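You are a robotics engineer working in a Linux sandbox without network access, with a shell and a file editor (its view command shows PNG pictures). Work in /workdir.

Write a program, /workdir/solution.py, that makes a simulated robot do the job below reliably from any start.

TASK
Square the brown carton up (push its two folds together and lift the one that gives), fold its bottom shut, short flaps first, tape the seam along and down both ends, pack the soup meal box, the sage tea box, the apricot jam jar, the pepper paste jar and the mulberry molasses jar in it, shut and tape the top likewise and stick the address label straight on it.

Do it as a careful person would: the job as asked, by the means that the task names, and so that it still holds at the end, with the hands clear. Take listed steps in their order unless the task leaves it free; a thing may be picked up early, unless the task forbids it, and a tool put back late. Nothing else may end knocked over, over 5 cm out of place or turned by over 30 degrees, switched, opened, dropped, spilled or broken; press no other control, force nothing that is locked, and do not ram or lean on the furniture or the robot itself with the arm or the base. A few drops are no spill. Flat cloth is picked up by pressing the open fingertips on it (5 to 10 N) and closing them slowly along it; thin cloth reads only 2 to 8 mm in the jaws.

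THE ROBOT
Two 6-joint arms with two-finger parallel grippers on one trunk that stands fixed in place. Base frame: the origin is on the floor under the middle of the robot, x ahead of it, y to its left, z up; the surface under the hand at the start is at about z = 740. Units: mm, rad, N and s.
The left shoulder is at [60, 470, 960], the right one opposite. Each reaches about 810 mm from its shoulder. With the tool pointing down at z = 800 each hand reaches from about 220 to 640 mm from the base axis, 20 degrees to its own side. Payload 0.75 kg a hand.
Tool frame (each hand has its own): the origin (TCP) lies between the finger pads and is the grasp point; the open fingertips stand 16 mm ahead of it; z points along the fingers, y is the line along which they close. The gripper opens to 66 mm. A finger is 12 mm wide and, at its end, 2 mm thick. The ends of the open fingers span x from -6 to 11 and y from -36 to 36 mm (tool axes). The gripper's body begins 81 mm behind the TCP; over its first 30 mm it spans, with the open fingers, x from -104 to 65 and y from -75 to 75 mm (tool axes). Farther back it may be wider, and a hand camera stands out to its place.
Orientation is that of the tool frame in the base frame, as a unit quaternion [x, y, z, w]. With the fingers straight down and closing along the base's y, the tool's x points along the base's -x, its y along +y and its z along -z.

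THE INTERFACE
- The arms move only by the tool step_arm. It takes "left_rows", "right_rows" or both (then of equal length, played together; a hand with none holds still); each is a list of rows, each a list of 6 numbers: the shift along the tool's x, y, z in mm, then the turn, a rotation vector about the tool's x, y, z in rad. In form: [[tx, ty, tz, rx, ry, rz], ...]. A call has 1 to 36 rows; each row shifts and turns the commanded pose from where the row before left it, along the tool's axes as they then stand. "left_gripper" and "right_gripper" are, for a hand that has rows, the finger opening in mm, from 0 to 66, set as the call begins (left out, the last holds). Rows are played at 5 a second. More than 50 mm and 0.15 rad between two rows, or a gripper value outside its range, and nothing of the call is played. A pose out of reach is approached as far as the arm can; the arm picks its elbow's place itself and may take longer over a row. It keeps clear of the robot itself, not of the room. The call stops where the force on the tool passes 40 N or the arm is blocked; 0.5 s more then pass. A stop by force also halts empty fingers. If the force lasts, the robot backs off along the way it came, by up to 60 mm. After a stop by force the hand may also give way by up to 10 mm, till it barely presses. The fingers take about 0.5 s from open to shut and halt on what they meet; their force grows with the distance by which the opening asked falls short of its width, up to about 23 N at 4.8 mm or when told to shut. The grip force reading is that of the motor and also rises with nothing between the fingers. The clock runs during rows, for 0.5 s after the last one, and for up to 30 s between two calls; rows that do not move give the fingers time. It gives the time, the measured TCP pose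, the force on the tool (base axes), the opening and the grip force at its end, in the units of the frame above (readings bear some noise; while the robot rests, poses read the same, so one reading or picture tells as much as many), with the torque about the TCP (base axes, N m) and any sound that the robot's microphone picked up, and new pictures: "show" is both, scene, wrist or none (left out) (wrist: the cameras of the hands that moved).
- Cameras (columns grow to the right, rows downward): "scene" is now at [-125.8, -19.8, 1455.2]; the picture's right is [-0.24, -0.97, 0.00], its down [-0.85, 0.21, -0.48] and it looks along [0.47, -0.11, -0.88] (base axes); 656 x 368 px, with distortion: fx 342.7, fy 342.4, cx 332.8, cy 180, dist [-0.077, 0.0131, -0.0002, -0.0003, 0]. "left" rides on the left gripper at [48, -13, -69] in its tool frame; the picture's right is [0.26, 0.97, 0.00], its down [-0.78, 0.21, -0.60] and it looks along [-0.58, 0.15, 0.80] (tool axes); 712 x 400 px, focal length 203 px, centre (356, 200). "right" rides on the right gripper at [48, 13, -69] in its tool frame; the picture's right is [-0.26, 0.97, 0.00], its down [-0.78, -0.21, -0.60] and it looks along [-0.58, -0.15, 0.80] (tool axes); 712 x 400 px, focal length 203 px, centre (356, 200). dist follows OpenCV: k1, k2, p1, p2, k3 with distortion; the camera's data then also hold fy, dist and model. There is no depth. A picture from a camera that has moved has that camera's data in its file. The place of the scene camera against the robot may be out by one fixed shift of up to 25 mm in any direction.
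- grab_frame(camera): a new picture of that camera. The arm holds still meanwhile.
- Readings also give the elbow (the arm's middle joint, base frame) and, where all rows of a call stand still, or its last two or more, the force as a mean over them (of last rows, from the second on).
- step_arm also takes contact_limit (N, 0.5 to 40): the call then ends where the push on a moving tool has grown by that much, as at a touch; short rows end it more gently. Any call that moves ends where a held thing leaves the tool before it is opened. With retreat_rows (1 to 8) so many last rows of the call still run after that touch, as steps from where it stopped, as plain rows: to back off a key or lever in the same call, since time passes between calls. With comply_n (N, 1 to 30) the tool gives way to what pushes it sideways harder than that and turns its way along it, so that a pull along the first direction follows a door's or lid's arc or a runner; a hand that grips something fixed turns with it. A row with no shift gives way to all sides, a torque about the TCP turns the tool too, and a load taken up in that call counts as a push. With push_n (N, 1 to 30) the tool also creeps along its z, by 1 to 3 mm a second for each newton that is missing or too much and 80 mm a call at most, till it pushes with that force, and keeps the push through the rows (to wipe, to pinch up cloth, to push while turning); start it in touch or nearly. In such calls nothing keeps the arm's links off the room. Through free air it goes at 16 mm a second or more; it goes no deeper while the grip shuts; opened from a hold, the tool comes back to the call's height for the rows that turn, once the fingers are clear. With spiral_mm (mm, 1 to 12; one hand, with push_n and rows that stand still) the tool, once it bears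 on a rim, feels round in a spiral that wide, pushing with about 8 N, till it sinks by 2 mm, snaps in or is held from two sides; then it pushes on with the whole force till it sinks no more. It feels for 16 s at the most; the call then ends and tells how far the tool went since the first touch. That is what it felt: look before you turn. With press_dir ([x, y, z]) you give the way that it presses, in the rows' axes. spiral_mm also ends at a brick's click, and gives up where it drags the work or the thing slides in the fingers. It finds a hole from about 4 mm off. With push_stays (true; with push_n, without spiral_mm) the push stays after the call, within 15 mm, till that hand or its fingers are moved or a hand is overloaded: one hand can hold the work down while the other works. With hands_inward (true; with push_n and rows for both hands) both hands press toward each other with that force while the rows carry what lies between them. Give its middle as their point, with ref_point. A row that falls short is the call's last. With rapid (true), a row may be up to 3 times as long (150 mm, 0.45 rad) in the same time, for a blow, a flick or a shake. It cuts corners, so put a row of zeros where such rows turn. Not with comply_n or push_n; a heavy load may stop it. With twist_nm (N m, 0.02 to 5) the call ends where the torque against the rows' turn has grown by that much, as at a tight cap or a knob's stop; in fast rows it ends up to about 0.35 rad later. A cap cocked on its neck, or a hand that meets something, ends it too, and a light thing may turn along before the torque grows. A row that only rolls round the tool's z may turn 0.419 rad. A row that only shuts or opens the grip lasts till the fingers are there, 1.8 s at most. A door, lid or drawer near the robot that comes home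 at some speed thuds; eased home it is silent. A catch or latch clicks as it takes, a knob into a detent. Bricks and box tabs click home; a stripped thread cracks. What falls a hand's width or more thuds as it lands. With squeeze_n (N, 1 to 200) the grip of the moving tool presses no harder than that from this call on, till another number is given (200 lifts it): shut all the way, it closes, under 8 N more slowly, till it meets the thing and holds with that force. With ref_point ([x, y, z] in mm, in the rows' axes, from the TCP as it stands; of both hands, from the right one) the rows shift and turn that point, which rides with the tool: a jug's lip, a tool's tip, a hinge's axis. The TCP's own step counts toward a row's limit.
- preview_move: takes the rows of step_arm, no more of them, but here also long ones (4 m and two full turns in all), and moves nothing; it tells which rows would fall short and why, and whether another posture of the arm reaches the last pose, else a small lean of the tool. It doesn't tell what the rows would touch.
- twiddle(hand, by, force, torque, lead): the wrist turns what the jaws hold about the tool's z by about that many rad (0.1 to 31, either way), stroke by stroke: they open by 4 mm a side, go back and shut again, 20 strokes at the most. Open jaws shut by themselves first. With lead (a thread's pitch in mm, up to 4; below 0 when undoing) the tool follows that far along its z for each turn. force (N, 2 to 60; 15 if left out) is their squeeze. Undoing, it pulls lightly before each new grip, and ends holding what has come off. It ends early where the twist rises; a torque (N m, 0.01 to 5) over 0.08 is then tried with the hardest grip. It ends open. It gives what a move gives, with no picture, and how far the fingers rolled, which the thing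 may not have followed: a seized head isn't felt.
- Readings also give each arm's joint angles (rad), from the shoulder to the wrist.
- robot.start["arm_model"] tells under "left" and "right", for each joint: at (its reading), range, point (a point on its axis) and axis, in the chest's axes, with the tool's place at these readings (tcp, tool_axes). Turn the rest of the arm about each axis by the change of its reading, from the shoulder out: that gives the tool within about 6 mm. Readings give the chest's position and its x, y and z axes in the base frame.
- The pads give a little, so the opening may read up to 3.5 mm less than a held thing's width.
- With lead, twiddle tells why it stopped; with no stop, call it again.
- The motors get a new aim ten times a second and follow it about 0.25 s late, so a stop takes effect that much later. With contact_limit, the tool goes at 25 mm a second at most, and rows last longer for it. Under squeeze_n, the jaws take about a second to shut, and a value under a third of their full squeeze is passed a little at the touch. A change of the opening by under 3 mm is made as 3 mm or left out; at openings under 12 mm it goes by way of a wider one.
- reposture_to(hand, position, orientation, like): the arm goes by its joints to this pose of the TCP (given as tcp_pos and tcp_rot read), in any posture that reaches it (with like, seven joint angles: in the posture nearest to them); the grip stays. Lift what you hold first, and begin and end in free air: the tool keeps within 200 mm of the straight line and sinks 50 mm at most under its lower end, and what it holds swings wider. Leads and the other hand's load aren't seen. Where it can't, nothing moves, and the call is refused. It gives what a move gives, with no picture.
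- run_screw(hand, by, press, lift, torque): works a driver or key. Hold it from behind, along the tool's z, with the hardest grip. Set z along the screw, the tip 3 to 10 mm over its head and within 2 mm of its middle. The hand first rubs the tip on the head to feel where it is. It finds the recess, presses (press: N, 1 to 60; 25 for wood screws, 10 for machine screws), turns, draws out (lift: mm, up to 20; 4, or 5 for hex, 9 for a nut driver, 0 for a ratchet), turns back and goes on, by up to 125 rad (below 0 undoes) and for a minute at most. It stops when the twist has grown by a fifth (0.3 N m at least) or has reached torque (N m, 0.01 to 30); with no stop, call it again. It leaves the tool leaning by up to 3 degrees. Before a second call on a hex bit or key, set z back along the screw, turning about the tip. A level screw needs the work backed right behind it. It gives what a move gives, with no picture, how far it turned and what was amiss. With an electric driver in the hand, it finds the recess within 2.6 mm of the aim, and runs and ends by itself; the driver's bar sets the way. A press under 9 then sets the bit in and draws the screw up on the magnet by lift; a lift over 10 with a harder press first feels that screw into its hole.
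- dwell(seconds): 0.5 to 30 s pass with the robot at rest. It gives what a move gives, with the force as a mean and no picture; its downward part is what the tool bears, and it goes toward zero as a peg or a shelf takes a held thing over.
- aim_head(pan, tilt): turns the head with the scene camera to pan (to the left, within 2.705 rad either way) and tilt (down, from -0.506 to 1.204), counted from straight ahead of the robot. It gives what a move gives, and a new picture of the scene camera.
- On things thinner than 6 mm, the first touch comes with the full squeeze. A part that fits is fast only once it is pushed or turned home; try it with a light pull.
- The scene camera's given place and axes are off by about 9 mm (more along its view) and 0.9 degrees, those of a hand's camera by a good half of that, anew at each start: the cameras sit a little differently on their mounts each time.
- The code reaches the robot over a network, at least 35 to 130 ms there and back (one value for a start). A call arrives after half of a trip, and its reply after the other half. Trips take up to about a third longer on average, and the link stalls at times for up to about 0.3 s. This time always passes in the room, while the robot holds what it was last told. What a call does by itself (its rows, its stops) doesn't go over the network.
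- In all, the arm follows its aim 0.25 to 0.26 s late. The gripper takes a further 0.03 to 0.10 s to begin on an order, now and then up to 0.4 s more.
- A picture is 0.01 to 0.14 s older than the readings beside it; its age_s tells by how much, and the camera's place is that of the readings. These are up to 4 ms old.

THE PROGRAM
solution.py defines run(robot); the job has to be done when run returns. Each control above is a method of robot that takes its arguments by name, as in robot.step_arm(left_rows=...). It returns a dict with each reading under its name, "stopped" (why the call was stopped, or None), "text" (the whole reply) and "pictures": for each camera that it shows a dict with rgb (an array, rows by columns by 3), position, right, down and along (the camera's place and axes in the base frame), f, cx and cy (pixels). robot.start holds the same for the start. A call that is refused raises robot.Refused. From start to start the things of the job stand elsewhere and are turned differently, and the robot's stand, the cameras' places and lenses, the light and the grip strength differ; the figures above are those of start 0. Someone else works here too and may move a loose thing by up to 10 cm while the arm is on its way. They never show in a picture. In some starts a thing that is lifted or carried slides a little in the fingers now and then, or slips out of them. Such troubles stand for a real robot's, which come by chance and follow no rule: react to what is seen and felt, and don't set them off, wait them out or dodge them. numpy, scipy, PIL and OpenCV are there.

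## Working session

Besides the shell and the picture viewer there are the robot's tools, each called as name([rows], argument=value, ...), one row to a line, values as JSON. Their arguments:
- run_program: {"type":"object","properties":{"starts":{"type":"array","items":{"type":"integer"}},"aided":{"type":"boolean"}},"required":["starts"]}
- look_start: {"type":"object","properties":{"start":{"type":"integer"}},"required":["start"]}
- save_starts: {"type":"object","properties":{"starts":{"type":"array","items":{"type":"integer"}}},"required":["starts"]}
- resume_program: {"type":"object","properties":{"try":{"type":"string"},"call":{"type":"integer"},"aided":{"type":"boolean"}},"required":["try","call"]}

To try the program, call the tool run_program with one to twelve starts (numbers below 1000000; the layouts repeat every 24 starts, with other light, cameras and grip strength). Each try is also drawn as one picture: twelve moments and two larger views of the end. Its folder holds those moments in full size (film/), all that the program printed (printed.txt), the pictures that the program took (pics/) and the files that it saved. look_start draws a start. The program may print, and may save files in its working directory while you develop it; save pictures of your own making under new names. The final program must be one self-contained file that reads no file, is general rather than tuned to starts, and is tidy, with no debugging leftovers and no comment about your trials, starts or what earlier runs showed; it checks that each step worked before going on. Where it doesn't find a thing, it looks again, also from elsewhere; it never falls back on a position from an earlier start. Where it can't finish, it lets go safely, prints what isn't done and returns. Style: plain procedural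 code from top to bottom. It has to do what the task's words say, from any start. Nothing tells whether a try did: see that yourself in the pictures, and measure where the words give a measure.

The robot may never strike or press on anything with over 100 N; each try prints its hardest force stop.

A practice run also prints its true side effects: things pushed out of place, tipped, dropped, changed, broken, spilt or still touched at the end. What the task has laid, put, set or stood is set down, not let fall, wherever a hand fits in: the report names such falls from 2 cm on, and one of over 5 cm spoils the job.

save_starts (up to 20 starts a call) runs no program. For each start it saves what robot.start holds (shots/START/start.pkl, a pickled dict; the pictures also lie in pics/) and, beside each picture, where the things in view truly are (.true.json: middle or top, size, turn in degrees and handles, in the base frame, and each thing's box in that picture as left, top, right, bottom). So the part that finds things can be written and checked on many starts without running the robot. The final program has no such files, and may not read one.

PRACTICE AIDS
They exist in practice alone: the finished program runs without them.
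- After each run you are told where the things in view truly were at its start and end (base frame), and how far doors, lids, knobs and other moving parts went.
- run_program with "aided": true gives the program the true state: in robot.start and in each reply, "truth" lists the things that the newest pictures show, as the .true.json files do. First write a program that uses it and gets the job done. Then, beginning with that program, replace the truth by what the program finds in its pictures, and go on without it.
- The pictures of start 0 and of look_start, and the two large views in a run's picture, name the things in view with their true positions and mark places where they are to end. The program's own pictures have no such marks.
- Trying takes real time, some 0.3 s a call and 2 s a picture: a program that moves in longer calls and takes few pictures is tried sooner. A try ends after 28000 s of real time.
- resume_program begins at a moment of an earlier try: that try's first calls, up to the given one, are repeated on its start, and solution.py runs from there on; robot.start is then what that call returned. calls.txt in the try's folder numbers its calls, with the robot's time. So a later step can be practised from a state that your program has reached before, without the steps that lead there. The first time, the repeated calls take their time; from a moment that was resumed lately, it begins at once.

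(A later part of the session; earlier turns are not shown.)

```bash
cd /workdir; cat src/a_base.py
```

```text
"""Square up a flat carton, tape its bottom, pack it, tape its top and label it.

Units are mm and N; angles are in degrees, except for joints and rows. A pose is a pair of
position and rotation matrix in the base frame. The joint readings are calibrated against the
cameras first, and all poses in this file are true poses.
"""
import itertools
import re
from types import SimpleNamespace

import cv2
import numpy as np
from scipy.spatial.transform import Rotation

SIDE = {'left': 1, 'right': -1}
TABLE = 740

UPPER_ARM, FOREARM, HAND, CRANK = 305.9, 300.0, 199.7, 0.1974
JOINT_RANGE = np.array([[-3.054, 3.054], [-1.815, 1.222], [0.035, 3.106],
                        [-3.054, 3.054], [-1.832, 2.199], [-3.054, 3.054]])
STIFFNESS = np.array([85, 230, 190, 45, 120, 20.0])  # N m per rad
# How far the joints sag for each metre of the wrist's and the tool's lever, and how far they trail unloaded (rad).
WRIST_SAG = np.array([0, 0.0354, 0.0246, 0, 0, 0])
TOOL_SAG = np.array([0, 0.0106, 0.0026, 0.044, 0.033, 0])
PLAY = np.array([0.005, 0.0032, 0.0055, 0.0031, 0.0021, 0.0069])
TIP = 0, 0, 16
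NO_LOAD = 0, (0, 0, 0)  # a weight, and where it hangs in the tool

state = SimpleNamespace()


class Trouble(Exception):
    """A step did not work."""


# ---------------------------------------------------------------- geometry

def vec(*values):
    return np.array(values, float)


def unit(v):
    return v / np.linalg.norm(v, axis=-1, keepdims=True)


def sin(angle):
    return np.sin(np.radians(angle))


def cos(angle):
    return np.cos(np.radians(angle))


def heading(v):
    return np.degrees(np.arctan2(v[1], v[0]))


def wrap(angle, period=360):
    return (angle + period / 2) % period - period / 2


def rot_x(angle):
    c, s = cos(angle), sin(angle)
    return np.array([[1, 0, 0], [0, c, -s], [0, s, c]])


def rot_y(angle):
    c, s = cos(angle), sin(angle)
    return np.array([[c, 0, s], [0, 1, 0], [-s, 0, c]])


def rot_z(angle):
    c, s = cos(angle), sin(angle)
    return np.array([[c, -s, 0], [s, c, 0], [0, 0, 1]])


def turn_of(matrix):
    return Rotation.from_matrix(matrix).as_rotvec()


def matrix_of(turn):
    return Rotation.from_rotvec(turn).as_matrix()


def facing(yaw, pitch=0, roll=0):
    """Tool axes whose fingers lean from straight down toward yaw; unrolled, the camera is below."""
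    return rot_z(yaw) @ rot_y(180 - pitch) @ rot_z(roll)


def tip_at(point, axes, tip=TIP):
    """The pose that has the fingertips, or another place of the tool, at a point."""
    return point - axes @ tip, axes


def shifted(pose, by):
    return pose[0] + by, pose[1]


def raised(pose, height):
    return shifted(pose, vec(0, 0, height))


def backed(pose, by):
    return shifted(pose, -by * pose[1][:, 2])


def between(a, b, part):
    return a[0] + part * (b[0] - a[0]), a[1] @ matrix_of(part * turn_of(a[1].T @ b[1]))


# ---------------------------------------------------------------- the arms

def shoulder(hand):
    return vec(60, 470 * SIDE[hand], 960)


def forward(hand, joints):
    """The tool's pose at these joint angles."""
    q = np.degrees(joints + vec(0, CRANK, -CRANK, 0, 0, 0))
    mirror = -SIDE[hand]
    upper = rot_z(mirror * q[0]) @ rot_y(q[1])
    fore = upper @ rot_y(q[2])
    axes = fore @ rot_z(mirror * q[3]) @ rot_y(q[4]) @ rot_z(mirror * q[5])
    return shoulder(hand) + UPPER_ARM * upper[:, 2] + FOREARM * fore[:, 2] + HAND * axes[:, 2], axes


def inverse(hand, pose, near=None):
    """Joint angles for a pose, with the wrist's posture nearest to near; None if out of reach."""
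    wrist = pose[0] - HAND * pose[1][:, 2] - shoulder(hand)
    reach = np.linalg.norm(wrist)
    if not 60 < reach < UPPER_ARM + FOREARM - 1:
        return None
    pan = np.arctan2(wrist[1], wrist[0])
    tilt = np.arccos(wrist[2] / reach)
    tilt -= np.arccos((UPPER_ARM ** 2 + reach ** 2 - FOREARM ** 2) / (2 * UPPER_ARM * reach))
    bend = np.arccos((reach ** 2 - UPPER_ARM ** 2 - FOREARM ** 2) / (2 * UPPER_ARM * FOREARM))
    m = (rot_z(np.degrees(pan)) @ rot_y(np.degrees(tilt + bend))).T @ pose[1]
    a, b, c = np.arctan2(m[1, 2], m[0, 2]), np.arccos(np.clip(m[2, 2], -1, 1)), np.arctan2(m[2, 1], -m[2, 0])
    mirror = vec(-1, 1, 1, -1, 1, -1) if hand == 'left' else 1
    plain = vec(pan, tilt - CRANK, bend + CRANK, a, b, c) * mirror
    flipped = wrap(vec(pan, tilt - CRANK, bend + CRANK, a + np.pi, -b, c + np.pi), 2 * np.pi) * mirror
    if near is None or np.abs(plain - near).sum() < np.abs(flipped - near).sum():
        return plain
    return flipped


def joint_room(joints):
    """How far the nearest joint is from its stop."""
    if joints is None:
        return -1
    return min((joints - JOINT_RANGE[:, 0]).min(), (JOINT_RANGE[:, 1] - joints).min())


def reachable(hand, poses, near=None, room=0.1):
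    """Whether the arm can follow these poses without a jump and with something to spare."""
    for k, pose in enumerate(poses):
        joints = inverse(hand, pose, near)
        if joints is None or joint_room(joints - state.errors[hand][:6]) < room or joints[2] < 0.35 + room:
            return False
        if k and np.abs(joints - near).max() > 1:
            return False
        near = joints
    return True


def joint_readings(hand):
    return np.delete(state.reply[hand + '_joint angles'], 2)


def joints_now(hand):
    return joint_readings(hand) + state.errors[hand][:6]


def pose_now(hand):
    return forward(hand, joints_now(hand))


def pose_reading(hand):
    return vec(*state.reply[hand + '_tcp_pos']), Rotation.from_quat(state.reply[hand + '_tcp_rot']).as_matrix()


def opening(hand):
    return state.reply[hand + '_gripper_width']


def levers(hand, joints, *points):
    """How points that ride with the tool move with each joint, in m per rad."""
    def places(trial):
        position, axes = forward(hand, trial)
        return position + np.array(points) @ axes.T

    return (np.array([places(joints + 1e-5 * axis) for axis in np.eye(6)]) - places(joints)).swapaxes(0, 1) / 1e-2


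def pressing(hand, pose, force, point=TIP):
    """The aim under which the soft arm, standing at pose, exerts a force at a point of the tool."""
    joints = inverse(hand, pose, joints_now(hand))
    if joints is None:
        raise Trouble(f'a place is out of the {hand} arm\'s reach')
    return forward(hand, joints + levers(hand, joints, point)[0] @ force / STIFFNESS)


def order_for(hand, joints, senses):
    """The joint readings to ask for so that the joints, turning in these senses, get to these true angles."""
    tool, wrist, load = levers(hand, joints, (0, 0, 0), (0, 0, -HAND), state.load[hand][1])[..., 2]
    sag = -(TOOL_SAG * tool + WRIST_SAG * wrist + state.load[hand][0] * load / STIFFNESS)
    return joints - state.errors[hand][:6] + state.trim[hand] - sag + senses * (PLAY + 0.45 * np.abs(sag))


# ---------------------------------------------------------------- keeping clear

def hull(pose, width=66):
    """Points on the outside of a hand."""
    half = width / 2
    points = [(x * (6 + 24 * t), y * (half + 3 + 29 * t), 16 - 82 * t)
              for t in np.linspace(0, 1, 5) for x in (-1, 0, 1) for y in (-1, 1)]
    points += itertools.product((-22, 22), range(-75, 76, 25), (-81, -110))
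    points += [(x, y, z) for x, z in ((45, -66), (68, -78), (72, -105)) for y in (-35, 0, 35)]
    points += itertools.product((-60, -104), (-15, 15), (-86, -125))
    points += itertools.product((-40, 40), (-40, 40), (-150, -200, -240))
    return pose[0] + np.array(points) @ pose[1].T


def block(middle, yaw, half, top):
    """An upright block on the table."""
    return SimpleNamespace(middle=vec(*middle[:2], 0), yaw=yaw, half=vec(*half), top=top)


def beside(points, thing):
    """How far points lie from a block, seen from above."""
    return (np.abs((points - thing.middle) @ rot_z(thing.yaw))[..., :2] - thing.half).max(-1)


def gap(points, thing):
    return np.maximum(beside(points, thing), points[:, 2] - thing.top).min()


def clearance(points, but=()):
    """The least distance of these points from the known things."""
    return min(gap(points, thing) for name, thing in state.things.items() if name not in but)


# ---------------------------------------------------------------- moving

def call(control, **arguments):
    reply = getattr(state.robot, control)(**arguments)
    if 'time_s' in reply:
        state.reply = reply
        state.sounds += ' '.join(re.findall(r'heard: (.*)', reply['text'])) + ' '
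    return reply


def lay_out(ways, step, turn):
    """Cut the ways of both hands into poses that lie one row apart."""
    paths = {hand: [state.aim[hand]] for hand in ways}
    for ends in zip(*ways.values()):
        legs = [(paths[hand][-1], end) for hand, end in zip(ways, ends)]
        rows = max(max(np.linalg.norm(b[0] - a[0]) / step, np.linalg.norm(turn_of(a[1].T @ b[1])) / turn)
                   for a, b in legs)
        for hand, (a, b) in zip(ways, legs):
            paths[hand] += [between(a, b, part) for part in np.linspace(0, 1, int(rows) + 2)[1:]]
    return paths


def orders_for(hand, path):
    """For each pose of a path: the pose to ask for, and the senses in which the joints turn there."""
    joints, orders = inverse(hand, path[0], joints_now(hand)), [(state.order[hand], state.senses[hand])]
    for pose in path[1:]:
        before, joints = joints, inverse(hand, pose, joints)
        if joints is None or joint_room(joints - state.errors[hand][:6]) < 0.02:
            raise Trouble(f'a place is out of the {hand} arm\'s reach')
        senses = np.clip(orders[-1][1] + (joints - (joints if before is None else before)) / 0.002, -1, 1)
        orders.append((forward(hand, order_for(hand, joints, senses)), senses))
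    return orders


def move(ways, step=30, turn=0.09, wait=0, grip=None, **options):
    """Move hands through poses ({hand: pose or list of poses}); tells why it stopped, if it did."""
    ways = {hand: [way] if isinstance(way, tuple) else list(way) for hand, way in ways.items()}
    paths = {hand: path + path[-1:] * wait for hand, path in lay_out(ways, step, turn).items()}
    orders = {hand: orders_for(hand, path) for hand, path in paths.items()}
    rows = {hand: np.array([np.r_[a[1].T @ (b[0] - a[0]), turn_of(a[1].T @ b[1])]
                            for (a, _), (b, _) in itertools.pairwise(orders[hand])]) for hand in ways}
    if (np.linalg.norm(np.vstack(list(rows.values())).reshape(-1, 2, 3), axis=2) > (49, 0.148)).any():
        if step < 2:
            raise Trouble('a way leads through a kink of the arm')
        return move(ways, step / 2, turn / 2, wait, grip, **options)
    for hand in ways if grip is not None else ():
        options[hand + '_gripper'] = grip
    count = len(next(iter(paths.values()))) - 1
    for first in range(0, count, 36):
        last = min(first + 36, count)
        options.update({hand + '_rows': rows[hand][first:last].tolist() for hand in ways})
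        leads = {hand: state.order[hand][0] - pose_reading(hand)[0] for hand in ways}
        reply = call('step_arm', **options)
        for hand in ways:
            state.aim[hand], (state.order[hand], state.senses[hand]) = paths[hand][last], orders[hand][last]
            if reply['stopped']:
                note_stop(hand, orders[hand][first:last + 1], leads[hand], reply)
        if reply['stopped']:
            if 'left the tool' not in reply['stopped'] or any(state.load[hand][0] for hand in ways):
                return reply['stopped']
            # A flap has slipped from between empty fingers: go on with the rest of the way.
            done = min(count, first + int(re.search(r'in row (\d+)', reply['text']).group(1)) + 1)
            return move({hand: path[done:] for hand, path in paths.items()}, step * 1.01, turn * 1.01)
    return None


def note_stop(hand, orders, lead, reply):
    """Work out where the robot's command, which began a call with this lead on the tool, lies after a stop."""
    state.aim[hand], state.order[hand] = pose_now(hand), forward(hand, order_for(hand, joints_now(hand), 0))
    row = re.search(r'in row (\d+)', reply['text'])
    if row:
        k = min(int(row.group(1)), len(orders) - 1)
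        (a, _), (b, state.senses[hand]) = orders[k - 1], orders[k]
        if 'on the row\'s line' in reply['text']:
            along = b[0] - a[0]
            state.order[hand] = between(a, b, (pose_reading(hand)[0] + lead - a[0]) @ along / max(along @ along, 1e-6))


def go(hand, way, **options):
    return move({hand: way}, **options)


def nudge(hand, by, **options):
    return go(hand, shifted(state.aim[hand], vec(*by)), **options)


def set_grip(hand, width, **options):
    return go(hand, state.aim[hand], grip=width, wait=3, **options)


def touch_down(hand, pose, force=6):
    """Lower a hand onto what lies under it at about this pose; tells how much higher that was."""
    go(hand, raised(pose, 22), step=15)
    settle(hand)
    go(hand, raised(pose, 12), step=4)
    if not go(hand, raised(pose, -25), step=3, contact_limit=force):
        raise Trouble(f'the {hand} hand found nothing to bear on')
    return pose_now(hand)[0][2] - pose[0][2]


def settle(hand, within=2):
    """In free air, work off what the arm still lags behind its aim."""
    for _ in range(3):
        if np.abs(state.aim[hand][0] - pose_now(hand)[0]).max() < within:
            break
        short = inverse(hand, state.aim[hand], joints_now(hand)) - joints_now(hand)
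        state.trim[hand] = state.trim[hand] + np.clip(short, -0.02, 0.02) * (short * state.senses[hand] > 0)
        state.senses[hand] = np.where(np.abs(short) > 0.002, np.sign(short), state.senses[hand])
        go(hand, state.aim[hand], wait=1)


def swing(hand, joints, halvings=3):
    """Go to these joint angles, all joints together."""
    state.trim[hand] = np.zeros(6)
    senses = np.sign(joints - joints_now(hand))
    order = np.clip(order_for(hand, joints, senses), *JOINT_RANGE.T)
    position, axes = forward(hand, order)
    try:
        call('reposture_to', hand=hand, position=position.tolist(), like=np.insert(order, 2, 0).tolist(),
             orientation=Rotation.from_matrix(axes).as_quat().tolist())
        state.aim[hand], state.order[hand], state.senses[hand] = forward(hand, joints), (position, axes), senses
    except state.robot.Refused:
        if not halvings:
            raise Trouble(f'the {hand} arm finds no way') from None
        swing(hand, (joints_now(hand) + joints) / 2, halvings - 1)
        swing(hand, joints, halvings - 1)


def travel(hand, pose, near=None):
    """Take an empty hand to a pose, over whatever stands in between."""
    start, end = joints_now(hand), inverse(hand, pose, near)
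    if end is None or joint_room(end - state.errors[hand][:6]) < 0.01:
        raise Trouble(f'a place is out of the {hand} arm\'s reach')
    wanted = min(30, *(clearance(hull(forward(hand, joints))) - 5 for joints in (start, end)))
    routes = [[start, end]]
    for lift in (0.15, 0.3, 0.5, 0.7):
        up = vec(0, -lift, 0, 0, 0, 0)
        routes += [[start, (start + end) / 2 + up, end], [start, start + up, end + up, end]]

    def room(route):
        return min(clearance(hull(forward(hand, a + part * (b - a))))
                   for a, b in itertools.pairwise(route) for part in np.linspace(0, 1, 16))

    route = next((route for route in routes if room(route) >= wanted), None) or max(routes, key=room)
    for joints in route[1:]:
        swing(hand, joints)


def park(*hands):
    """Take hands out of the scene camera's view of the table."""
    for hand in hands:
        travel(hand, (vec(230, 540 * SIDE[hand], 1080), facing(20 * SIDE[hand], 15)))
```

```bash
cd /workdir; cat src/b_see.py src/d_carton.py
```

```text
# ---------------------------------------------------------------- cameras

TABLE_COLOUR = vec(120, 145, 110)
EDGE_LOSS = 0.5  # pixels by which a thing's colour ends inside its shaded edge


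def camera(shot):
    """A picture with its camera's true place, by the calibration in force."""
    if shot.name == 'scene':
        errors = state.errors['scene']
        position, axes, zoom = shot.position + errors[:3], matrix_of(errors[3:6]) @ shot.axes, 1 + errors[6]
    else:
        errors = state.errors[shot.name]
        read, true = forward(shot.name, shot.joints), forward(shot.name, shot.joints + errors[:6])
        position = true[0] + true[1] @ (read[1].T @ (shot.position - read[0]) + errors[6:9])
        axes, zoom = true[1] @ matrix_of(errors[9:]) @ read[1].T @ shot.axes, 1
    return SimpleNamespace(shot=shot, position=position, axes=axes, focal=shot.focal * zoom)


def look(name='scene'):
    """Take a picture, with its colours brought to a standard light."""
    if name != 'scene':
        call('dwell', seconds=0.5)
    data = call('grab_frame', camera=name)['pictures'][name]
    view = camera(SimpleNamespace(
        name=name, rgb=cv2.GaussianBlur(np.float32(data['rgb']), (0, 0), 0.7),
        joints=None if name == 'scene' else joint_readings(name),
        position=vec(*data['position']), axes=np.column_stack([data['right'], data['down'], data['along']]),
        focal=vec(data['f'], data.get('fy', data['f'])), centre=vec(data['cx'], data['cy']),
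        lens=data.get('dist', (0, 0))[:2]))
    if name not in state.gains:
        state.gains[name] = np.float32(TABLE_COLOUR / table_colour(view))
    view.shot.rgb *= state.gains[name]
    return view


def table_colour(view):
    spots = np.stack(np.meshgrid(range(300, 620, 8), range(-650, 330, 8), [TABLE]), -1)[:, :, 0]
    rgb = colours(view, project(view, spots)).reshape(-1, 3)
    rgb = rgb[rgb[:, 1] > 0.55 * np.percentile(rgb[:, 1], 90)]
    green = rgb[:, 1] / (rgb[:, 0] + 1)
    return np.median(rgb[green > np.percentile(green, 90) - 0.1], axis=0)


def bulge(view, flat):
    square = np.minimum((flat ** 2).sum(-1, keepdims=True), 3)
    return 1 + square * (view.shot.lens[0] + square * view.shot.lens[1])


def project(view, points):
    local = (points - view.position) @ view.axes
    flat = local[..., :2] / np.maximum(local[..., 2:], 5)
    return flat * bulge(view, flat) * view.focal + view.shot.centre


def on_level(view, pixels, height):
    """Where the rays through these pixels meet a level plane."""
    flat = seen = (pixels - view.shot.centre) / view.focal
    for _ in range(8):
        flat = seen / bulge(view, flat)
    rays = flat @ view.axes[:, :2].T + view.axes[:, 2]
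    return view.position + rays * (height - view.position[2]) / np.minimum(rays[..., 2:], -1e-3)


def colours(view, pixels):
    """The colours at a two-dimensional array of pixels; black outside the picture."""
    return cv2.remap(view.shot.rgb, np.float32(pixels - 0.5), None, cv2.INTER_LINEAR)


def looking(hand, eye, target, up):
    """The pose that has a hand's camera at eye and shows the target beyond the fingertips."""
    s = SIDE[hand]
    along = unit(vec(-0.38, 0.10 * s, 0.92))
    right = unit(np.cross(vec(-0.78, 0.21 * s, -0.60), along))
    ahead = unit(target - eye)
    across = unit(np.cross(up, ahead))
    axes = np.column_stack([across, np.cross(ahead, across), ahead]) @ np.vstack([right, np.cross(along, right), along])
    return eye - axes @ vec(48, -13 * s, -69), axes


# ---------------------------------------------------------------- finding things

def paint(red=(-1, 1), blue=(-1, 1), bright=(0, 9999), contrast=(1, 1, 1)):
    """A class of colours, and the blend of channels in which it stands out from the table."""
    return SimpleNamespace(low=vec(red[0], blue[0], bright[0]), high=vec(red[1], blue[1], bright[1]),
                           contrast=vec(*contrast))


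CARD = paint((0.015, 0.10), (-0.175, -0.06), (130, 700), (1, -0.83, 0))
GOLD = paint((0, 0.10), (-0.4, -0.18), contrast=(1, 0, -1.1))
RED = paint((0.21, 1), contrast=(1, -0.83, 0))
TAPE = paint((0.09, 0.2), (-0.4, -0.12), contrast=(1, -0.83, 0))
CREAM = paint((-0.03, 0.025), (-0.125, -0.055), (280, 9999), (1, -0.83, 0))
SAGE = paint((-0.12, -0.02), (-0.4, -0.125), contrast=(0, 0.76, -1))
WHITE = paint((-0.045, 0.02), (-0.075, 0.05), (470, 9999))
PAPER = paint((-0.05, 0.03), (-0.06, 0.05), (430, 9999))
BLACK = paint((-0.05, 0.04), (-0.05, 0.08), (0, 330))
GREEN = paint((-0.1, -0.045), (-0.125, -0.05), (200, 700))


def shows(rgb, colour):
    total = rgb.sum(-1)
    tint = np.stack([(rgb[..., 0] - rgb[..., 1]) / (total + 20), (rgb[..., 2] - rgb[..., 1]) / (total + 20), total], -1)
    return ((tint >= colour.low) & (tint <= colour.high)).all(-1)


def plan(view, height, middle=(450, -130), reach=(300, 680)):
    """The picture as a map of a level plane, 2 mm to a cell: the cells' places and their colours."""
    x, y = (np.arange(m - r, m + r + 1, 2) for m, r in zip(middle, reach))
    places = np.stack(np.meshgrid(x, y, [height], indexing='ij'), -1)[:, :, 0]
    return places, colours(view, project(view, places))


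def best_place(places, worth, size, yaws):
    """Where an oblong covers the most worth and has the least around it: (x, y, yaw) and the score."""
    radius = int(np.hypot(*size) / 4) + 6
    cells = 2.0 * np.stack(np.mgrid[-radius:radius + 1, -radius:radius + 1], -1)
    best = None, -np.inf
    for yaw in yaws:
        outside = (np.abs(cells @ rot_z(yaw)[:2, :2]) - vec(*size) / 2).max(-1)
        core, rim = outside < 0, (outside > 2) & (outside < 10)
        kernel = np.float32(core / core.sum() - 0.5 * rim / rim.sum())
        score = cv2.filter2D(np.float32(worth), -1, kernel, borderType=cv2.BORDER_CONSTANT)
        cell = np.unravel_index(score.argmax(), score.shape)
        if score[cell] > best[1]:
            best = vec(*places[cell][:2], yaw), score[cell]
    return best


def oblong(x, y, z):
    """A level face from the spans of x and y."""
    return np.array([(x[0], y[0], z), (x[1], y[0], z), (x[1], y[1], z), (x[0], y[1], z)], float)


def prism(base, height):
    """The faces of an upright solid over a convex ring of points."""
    up, ring = vec(0, 0, height), np.vstack([base, base[:1]])
    sides = [(a, b, b + up, a + up) for a, b in itertools.pairwise(ring)]
    return np.array(sides + [ring[[0, k, k + 1, k + 2]] + up for k in range(1, len(base) - 1, 2)])


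def circle(radius, z):
    return np.array([(radius * cos(a), radius * sin(a), z) for a in range(0, 360, 20)])


def placed(faces, x, y, yaw=0):
    return faces @ rot_z(yaw).T + vec(x, y, 0)


def silhouette(view, faces, scale=1):
    cover = np.zeros(scale * np.array(view.shot.rgb.shape[:2]), np.uint8)
    for face in project(view, faces):
        cv2.fillConvexPoly(cover, np.int32(np.clip(scale * face, -20000, 20000)), 1)
    return cover


def outline(view, faces):
    """Points on the outline that these faces have in a picture, as blends of their corners."""
    corners, cover = faces.reshape(-1, 3), silhouette(view, faces, 4)
    blends, ways = [], []
    for a in range(len(corners)):
        b = a + 1 if a % 4 < 3 else a - 3
        count = max(1, int(np.linalg.norm(corners[b] - corners[a]) / 8))
        for part in (np.arange(count) + 0.5) / count:
            blends.append(np.bincount([a, b], [1 - part, part], len(corners)))
            ways.append(corners[b] - corners[a])
    blends = np.array(blends)
    points = blends @ corners
    pixels = project(view, points)
    normals = unit(project(view, points + 0.01 * np.array(ways)) - pixels + 1e-9)[:, ::-1] * vec(1, -1)
    sides = np.float32(4 * (pixels[:, None] + 0.6 * np.stack([normals, -normals], 1)))
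    covered = np.int8(cv2.remap(cover, sides, None, cv2.INTER_NEAREST))
    outward = covered[:, 1] - covered[:, 0]
    keep = (outward != 0) & ((points - view.position) @ view.axes[:, 2] > 30)
    return blends[keep], pixels[keep], (normals * outward[:, None])[keep]


def find_edges(view, faces, colour, reach):
    """Look across an outline for where the thing's colour ends; what the robot hides is left out."""
    blends, pixels, outward = outline(view, faces)
    if not len(pixels):
        return SimpleNamespace(blends=blends, pixels=pixels, outward=outward, in_sight=0)
    steps = np.arange(-reach - 3, reach + 4)
    grid = pixels[:, None] + outward[:, None] * steps[:, None]
    rgb = np.mean([colours(view, grid + k * outward[:, None, ::-1] * vec(1, -1)) for k in (-1, 0, 1)], 0)
    level, inside, hidden = rgb @ colour.contrast, shows(rgb, colour), shows(rgb, BLACK) & (colour is not PAPER)
    drop = level[:, 2:-4] - level[:, 4:-2]
    within, beyond = inside[:, :-6] | inside[:, 1:-5], ~(inside | hidden)[:, 6:]
    score = drop * within * beyond * (1 - 0.3 * np.abs(steps[3:-3]) / reach)
    rows, best = np.arange(len(pixels)), np.clip(score.argmax(1), 1, 2 * reach - 1)
    before, peak, after = (drop[rows, best + k] for k in (-1, 0, 1))
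    offset = best - reach + np.clip(0.5 * (before - after) / np.minimum(before - 2 * peak + after, -1e-3), -1, 1)
    found = score[rows, best] > 4
    return SimpleNamespace(blends=blends[found], pixels=(pixels + outward * (offset[:, None] + EDGE_LOSS))[found],
                           outward=outward[found], in_sight=(found | ~hidden.any(1)).sum())


def fit(model, guess, spread, reaches):
    """Adjust a model's figures till its outlines lie on the pictures' edges.

    model(figures) gives a list of (view, faces, colour); spread tells how far each figure may be from
    its guess. The result is the figures and the share of the outlines in sight that lies on an edge.
    """
    figures, spread = vec(*guess), vec(*spread)
    for reach in reaches:
        edges = [find_edges(*part, reach) for part in model(figures)]

        def misses(trial):
            return np.concatenate([((project(view, edge.blends @ faces.reshape(-1, 3)) - edge.pixels) * edge.outward).sum(1)
                                   for (view, faces, _), edge in zip(model(trial), edges)])

        for _ in range(2):
            miss = misses(figures)
            slopes = np.array([misses(figures + 1e-3 * step) - miss for step in np.diag(spread)]) * 1e3
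            weighted = slopes / (1 + (4 * miss / reach) ** 2) / max(1, 0.2 * reach) ** 2
            figures = figures - spread * np.linalg.solve(weighted @ slopes.T + np.eye(len(spread)),
                                                         weighted @ miss + (figures - guess) / spread)
    return figures, (np.abs(misses(figures)) < 0.6 * reach).sum() / max(12, sum(edge.in_sight for edge in edges))


# ---------------------------------------------------------------- seeing the open carton

BOTTOM_RIM, TOP_RIM = TABLE + 177, TABLE + 101  # the long flaps' hinges when that end is up
OPEN, SHUT = vec(0, 0, 0, 0), vec(90, 90, 90, 90)  # angles of the near, left, far and right flap
LYING = None


def carton_faces(rim, upper, lower, skew):
    """The standing carton with these flap angles at its ends or, with no rim, the carton on its side."""
    ring = np.array([(x * cos(skew), y + x * sin(skew), 0) for x, y in ((-78, -113), (-78, 113), (78, 113), (78, -113))])
    faces = []
    for k, (a, b) in enumerate(zip(ring, np.roll(ring, -1, 0))):
        along, hinge = unit(b - a), vec(0, 0, 47 if k % 2 else 50.5)
        faces.append((a - hinge, b - hinge, b + hinge, a + hinge))
        for sign, angle in ((1, upper[k]), (-1, lower[k])):
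            flap = 77 * (sin(angle) * np.cross(along, vec(0, 0, 1)) + vec(0, 0, sign * cos(angle)))
            c, d = a + 4 * along + sign * hinge, b - 4 * along + sign * hinge
            faces.append((c, d, d + flap, c + flap))
    if rim is LYING:
        return np.array(faces) @ rot_y(-90).T + vec(0, 78 * sin(skew), TABLE + 78.5 * cos(skew))
    return np.array(faces) + vec(0, 0, rim - 50.5)


def match_carton(view, faces, guess):
    """Roughly where near guess these faces best cover cardboard and leave the table free."""
    rgb = view.shot.rgb
    worth = np.float32(shows(rgb, CARD) | shows(rgb, TAPE)) - np.float32(shows(rgb, GREEN))
    middle, best = vec(*guess[:2], faces[..., 2].mean()), (-np.inf, guess)
    for turn in range(-30, 31, 10):
        cover = np.float32(silhouette(view, placed(faces, *guess[:2], guess[2] + turn)))
        score = cv2.matchTemplate(np.pad(worth, 70), cover, cv2.TM_CCORR) / np.sqrt(cover.sum()) - 0.05 * abs(turn)
        shift = vec(*np.unravel_index(score.argmax(), score.shape))[::-1] - 70
        if score.max() > best[0]:
            best = score.max(), vec(*on_level(view, project(view, middle) + shift, middle[2])[:2], guess[2] + turn)
    return best[1]


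def note_carton(top, spread=0):
    state.things['carton'] = block(state.carton, state.carton[2], (80 + spread, 115 + spread), top)


def locate_carton(rim, upper=OPEN, lower=None, loose=3):
    """Measure the carton's place; tells its skew and the angles of its upper flaps, which may be loose degrees off."""
    lower = (SHUT if rim == TOP_RIM else OPEN) if lower is None else lower
    for view in views_from_elsewhere():
        guess = match_carton(view, carton_faces(rim, upper, lower, 0), state.carton)
        figures, share = fit(lambda f: [(view, placed(carton_faces(rim, f[4:], lower, f[3]), *f[:3]), CARD)],
                             (*guess, 0, *upper), (15, 15, 8, 15 if rim is LYING else 3, *[loose] * 4), (16, 9, 5, 3))
        note('      share %.2f' % share)
        if share > (0.5 if view.shot.name == 'scene' else 0.75):
            state.carton = figures[:3]
            faces = carton_faces(rim, figures[4:], lower, figures[3]).reshape(-1, 3)
            low, high = faces.min(0), faces.max(0)
            state.things['carton'] = block(placed((low + high) / 2, *state.carton), figures[2], (high - low)[:2] / 2, high[2])
            return figures[3], figures[4:]
    raise Trouble('the carton is not as it should be')
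```

```bash
cd /workdir; cat dev/harness.py; cat lg; cat ck; cat solution.py
```

```text
"""development only: loads src/*.py as one module, logs, checkpoints"""
import sys,glob,os,pickle,json,types,time,traceback,re
import numpy as np, cv2
np.set_printoptions(precision=1,suppress=True,linewidth=220)
def build():
    s=''.join(open(f).read() for f in sorted(glob.glob('/workdir/src/*.py')))
    return re.sub(r'(?m)^ *note\(.*\n','',s.replace('; peek()',''))
m=types.ModuleType('main'); sys.modules['main']=m
for f in sorted(glob.glob('/workdir/src/*.py')): exec(compile(open(f).read(),f,'exec'),m.__dict__)
from main import *
D=types.SimpleNamespace(marks=[],n=0,truth={},fresh=[],verbose=False,log=None)
def T(n): return D.truth[n]
def C(n): return vec(*D.truth[n]['centre'])
def tsum():
    out=[]
    for t in D.fresh:
        n=t['name'].replace('brown carton','C')
        if 'moves' in t:
            if abs(t['now'])>1.5: out.append(n[2:].replace('bottom flap','B').replace('top flap','T').replace(' ','').replace('wall','W').replace('front','f').replace('back','b').replace('left','l').replace('right','r')+'%d'%t['now'])
        elif n=='C': out.append('C%s y%d t%d'%([int(x) for x in t['centre']],t['yaw'],t['tilt']))
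    return ' '.join(sorted(out))
def say(*a):
    print(*a); D.log.write(' '.join(map(str,a))+'\n')
def note(*a): D.log.write(' '.join(map(str,a))+'\n')
class Proxy:
    def __init__(s,r): s.r=r; s.start=r.start; s.Refused=r.Refused
    def __getattr__(s,name):
        def f(**k):
            who=[x.name for x in traceback.extract_stack()[:-1] if '/src/' in x.filename and x.name not in('call','move','go','<lambda>')]
            D.n+=1
            try: r=getattr(s.r,name)(**k)
            except s.r.Refused as e: D.n-=1; note('#%d REFUSED'%D.n,who,str(e)[:200]); raise
            if r.get('truth') is not None and r.get('pictures'):
                D.fresh=r['truth']; D.truth.update({t['name']:t for t in r['truth']})
            rd=r if 'time_s' in r else state.reply
            for c,p in (r.get('pictures') or {}).items():
                cv2.imwrite(f'im/{D.n:03d}{c[0]}.png',p['rgb'][:,:,::-1])
                pickle.dump(dict(data={a:b for a,b in p.items() if a!='rgb'},read={a:b for a,b in rd.items() if a not in('pictures','truth','arm_model')},truth=r.get('truth'),known=dict(D.truth),errors=state.errors,things=state.things,gains=state.gains),open(f'im/{D.n:03d}{c[0]}.pkl','wb'))
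            line='#%d %s'%(D.n,'.'.join(who[-2:]) or name)
            for h in SIDE:
                if h+'_rows' in k or k.get('hand')==h:
                    p=forward(h,np.delete(rd[h+'_joint angles'],2)+state.errors[h][:6])[0]
                    line+=' %s%s F%s w%.0f'%(h[0],p.round().astype(int),np.round(rd[h+'_ft_force']).astype(int),rd[h+'_gripper_width'])
            line+=''.join(' '+l for l in r['text'].split('\n') if l.startswith('heard'))
            if r.get('stopped'): line+=' STOP '+str(r['stopped'])[:70]
            if r.get('pictures'): line+=' '+tsum()
            odd=r.get('stopped') and 'as much as was asked' not in r['text']
            (say if odd or (D.verbose and name!='dwell') else note)(line)
            return r
        return f
def checkpoint(name):
    d={k:v for k,v in vars(state).items() if k not in('robot','reply')}
    pickle.dump(dict(state=d,n=D.n,truth=D.truth,t=state.reply['time_s'],q=np.r_[joint_readings('left'),joint_readings('right')]),open('st/%04d.pkl'%D.n,'wb'))
    note('== %s: call %d'%(name,D.n)); D.marks.append('%s %d'%(name,D.n))
def START(robot): return os.path.basename(os.getcwd()).split('_')[-1]
def begin(robot,verbose=False):
    os.makedirs('im',exist_ok=True); os.makedirs('st',exist_ok=True); D.log=open('log.txt','w',buffering=1); D.verbose=verbose
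    m.start_up(Proxy(robot)); D.n=0
    D.truth={t['name']:t for t in robot.start.get('truth') or []}
    if robot.start['time_s']>0:
        q=np.r_[joint_readings('left'),joint_readings('right')]
        for f in sorted(glob.glob('/workdir/runs/*/st/*.pkl'),reverse=True):
            if int(f.split('/')[3][:3])<79: continue
            s=pickle.load(open(f,'rb'))
            if abs(s['t']-robot.start['time_s'])<4 and ('_'+START(robot)+'/') in f and np.abs(s['q']-q).max()<0.06 and s.get('start',START(robot))==START(robot):
                vars(state).update(s['state']); D.n=s['n']; D.truth=s['truth']
                L=[l.split() for l in open(f.split('/st/')[0]+'/calls.txt') if l[0].isdigit()]
                D.n=int(min(L,key=lambda l:abs(float(l[1])-robot.start['time_s'])+0.001*abs(int(l[0])-s['n']))[0]); return
        raise SystemExit('no checkpoint %s %s %s'%(robot.start['time_s'],q.round(2).tolist(),os.getcwd()))
def steps(*fs):
    for f in fs:
        f,*a=f if isinstance(f,tuple) else (f,)
        t=time.process_time()
        try: f(*a)
        except Exception as e:
            say('FAILED',f.__name__,repr(e),[(x.name,x.lineno) for x in traceback.extract_tb(e.__traceback__)][1:]); checkpoint('failed'); look(); return False
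        checkpoint(f.__name__)
    return True
def away():
    state.robot.r.aim_head(pan=2.6,tilt=-0.4)
def load(f):
    """offline: a saved picture as a view"""
    d=pickle.load(open(f[:-4]+'.pkl','rb')); name={'s':'scene','l':'left','r':'right'}[f[-5]]
    class R:
        def grab_frame(s,camera): return dict(d['read'],pictures={name:dict(d['data'],rgb=cv2.imread(f)[:,:,::-1])})
        def dwell(s,**k): return d['read']
    state.sounds=''; state.robot=R(); state.reply=d['read']; state.errors=d['errors']; state.things=d['things']; D.truth=d['known']; D.fresh=d['truth'] or []
    if d.get('gains'): state.gains=dict(d['gains'])
    elif getattr(D,'dir',None)!=os.path.dirname(f): state.gains={}
    D.dir=os.path.dirname(f)
    return look(name)
def bgr(v): return np.uint8(np.clip(v.shot.rgb[:,:,::-1],0,255)).copy()
def sheet(ims,cols,scale=1,name='/workdir/tmp/m.png'):
    ims=[cv2.resize(i,None,fx=scale,fy=scale,interpolation=cv2.INTER_AREA if scale<1 else cv2.INTER_CUBIC) for i in ims]
    H,Wd=max(i.shape[0] for i in ims),max(i.shape[1] for i in ims); ims=[np.pad(i,((0,H-i.shape[0]),(0,Wd-i.shape[1]),(0,0))) for i in ims]
    ims+=[ims[0]*0]*(-len(ims)%cols); cv2.imwrite(name,np.vstack([np.hstack(ims[i:i+cols]) for i in range(0,len(ims),cols)]))
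def dots(im,v,P,col=(0,255,255),s=1):
    for u in project(v,np.reshape(P,(-1,3)))*s:
        if 0<=u[0]<im.shape[1] and 0<=u[1]<im.shape[0]: im[int(u[1]),int(u[0])]=col
def pics(run,pat='*'): return sorted(glob.glob('/workdir/runs/%s/im/%s.png'%(run,pat)))
def terr():
    """errors of the noted places against the truth"""
    out=[]
    for n,p in state.places.items():
        k={'flat carton':'brown carton','tape gun':'red tape gun','label':'address label'}.get(n,n)
        if k not in D.truth: continue
        t=T(k); c=vec(*(t['handles'][0] if 'gun' in k else t['centre'])); e=p[:2]-c[:2]
        a=wrap(p[2]-t['yaw']-(90 if n in('flat carton','label') else 0),180)
        out.append('%s(%.0f,%.0f%s)'%(n[:4],*e,'' if 'jar' in n else ',%.0f'%a))
    return ' '.join(out)

_move=m.move
def _logged(ways,*a,**k):
    r=_move(ways,*a,**k)
    note('      lag',*[(pose_now(h)[0]-state.aim[h][0]).round().astype(int) for h in ways])
    if getattr(D,'trace',None): D.trace(ways)
    return r
m.move=move=_logged

def cerr():
    """the noted carton place against the truth"""
    F={t['name'][13:]:t for t in D.fresh if t['name'].startswith('brown carton ')}
    if 'inside' in F and D.truth['brown carton'] in D.fresh:
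        t=D.truth['brown carton']; c=vec(*(F['inside']['top'] if t['tilt']>45 else t['centre']))
        return 'cerr %s'%np.round([*(state.carton[:2]-c[:2]),wrap(state.carton[2]-t['yaw']-90,180)],1)
    return 'cerr ?'
_locate=m.locate_carton
def _loc(*a,**k):
    r=_locate(*a,**k); note('      carton',state.carton.round(),'skew %.0f'%r[0],r[1].round(),cerr()); return r
m.locate_carton=locate_carton=_loc

def gun_truth():
    """gun frame at the handle's middle, in the tool, from the truth"""
    t=T('red tape gun'); p,R=pose_now('right')
    hc=R.T@(vec(*t['handles'][0])-p); d=unit(R.T@(vec(*t['centre'])-vec(*t['handles'][0])))
    y=vec(0,1,0); z=unit(np.cross(d,y)); n=np.cross(z,d); a=np.arctan2(17,90.7)
    x=d*np.cos(a)-n*np.sin(a); G=np.column_stack([x,np.cross(z,x),z])
    return hc,G
def gun_say():
    if not any(t['name']=='red tape gun' for t in D.fresh): return 'no gun'
    h,G=gun_truth(); return 'gun %s pitch %.1f give %.1f roller %s'%(h.round(1),np.degrees(np.arctan2(G[0,0],G[2,0])),np.degrees(np.arcsin(G[1,0])),(h+G@ROLLER).round())

def true_carton():
    F={t['name'][13:]:t for t in D.truth.values() if t['name'].startswith('brown carton ')}
    t=T('brown carton'); yaw=wrap(t['yaw']+90,180); c=vec(*t['centre'][:2],0)
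    return vec(*(c+np.sign(state.carton[0]-c[0])*rot_z(yaw)@vec(77,0,0))[:2],yaw)
def gun_trace(rim,both=False):
    def f(ways):
        if len(ways)<2: return
        heard=[l for l in state.reply['text'].split('\n') if l.startswith('heard')]; w=opening('right'); rp=state.reply
        look(); fr=D.fresh
        out='#%d %s'%(D.n,' '.join(heard)[7:])
        if any(t['name']=='red tape gun' for t in D.fresh):
            c=true_carton(); h,G=gun_truth(); p,R=pose_now('right'); Z=rot_z(c[2]); o=Z.T@(p+R@(h+G@ROLLER)-vec(*c[:2],rim)); a=(Z.T@R@G)[:,0]
            e=Z.T@(p+R@(state.gun[0]+state.gun[1]@ROLLER)-vec(*state.carton[:2],rim))
            out+=' u%.0f z%.0f x%.0f (thinks %.0f) lean%.0f tilt%.0f give%.0f pitch%.0f'%(-o[1],o[2],o[0],e[0],np.degrees(np.arctan2(a[1],-a[2])),np.degrees(np.arcsin(a[0])),-np.degrees(np.arcsin(G[1,0])),np.degrees(np.arctan2(G[0,0],G[2,0])))
        say(out,' '.join(x for x in tsum().split() if x[:2] in('bB','bT')))
        if both: look('right')
    D.trace=f

m.note=note
m.peek=lambda: look() if D.truth and getattr(D,'peek',True) else None
def FROM(name='get_ready',to=None):
    J=[tuple(j[1:]) for j in m.JOB]; names=[f[0].__name__+''.join('_%s'%str(a)[:4] for a in f[1:2]) for f in J]
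    return J[names.index(name):names.index(to)+1 if to else None]
#!/bin/bash
# lg run [from-mark [to-mark]]: part of a run's log, lags joined to their lines
f=$(ls -d /workdir/runs/$1*|head -1)/log.txt
if [ -z "$2" ]; then cat $f; else sed -n "/== $2/,/== ${3:-zzzz}/p" $f; fi | sed -z 's/\n      lag/ lag/g; s/  */ /g; s/\[ /[/g; s/STOP stopped in row/STOP/g; s/ (\(left\|right\) hand): the force on the tool changed by as[a-z ]*/ touch /g; s/\n#[0-9]* [a-z_.<>]*look C/ => C/g' | grep -v "look$\|travel.swing\|set_grip\|settle" | sed 's/^\(#[0-9]*\) [a-z_]*\./\1 /' | sed "s/ [blr]W[0-9]*//g" | cut -c1-${W:-190}
#!/usr/bin/env python3
import sys,glob,pickle,re
for d in sorted(glob.glob('/workdir/runs/%s*'%sys.argv[1])):
    L=[l.split() for l in open(d+'/calls.txt') if l[0].isdigit()]; out=[]
    for name,n in re.findall(r'== (\w+): call (\d+)',open(d+'/log.txt').read()):
        t=pickle.load(open(d+'/st/%04d.pkl'%int(n),'rb'))['t']
        out.append('%s %s'%(name,min(L,key=lambda l:abs(float(l[1])-t))[0]))
    print(d[-12:],' | '.join(out))
import sys; sys.path.insert(0,'/workdir/dev')
from harness import *
def probe():
    rim=BOTTOM_RIM
    take_gun(); measure_gun(); checkpoint('gun')
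    gun_trace(rim,True)
    tape_seam(rim); D.trace=None
    put_gun_back(); say(is_taped(rim))
def run(robot):
    begin(robot); steps(probe); say(*D.marks)
```

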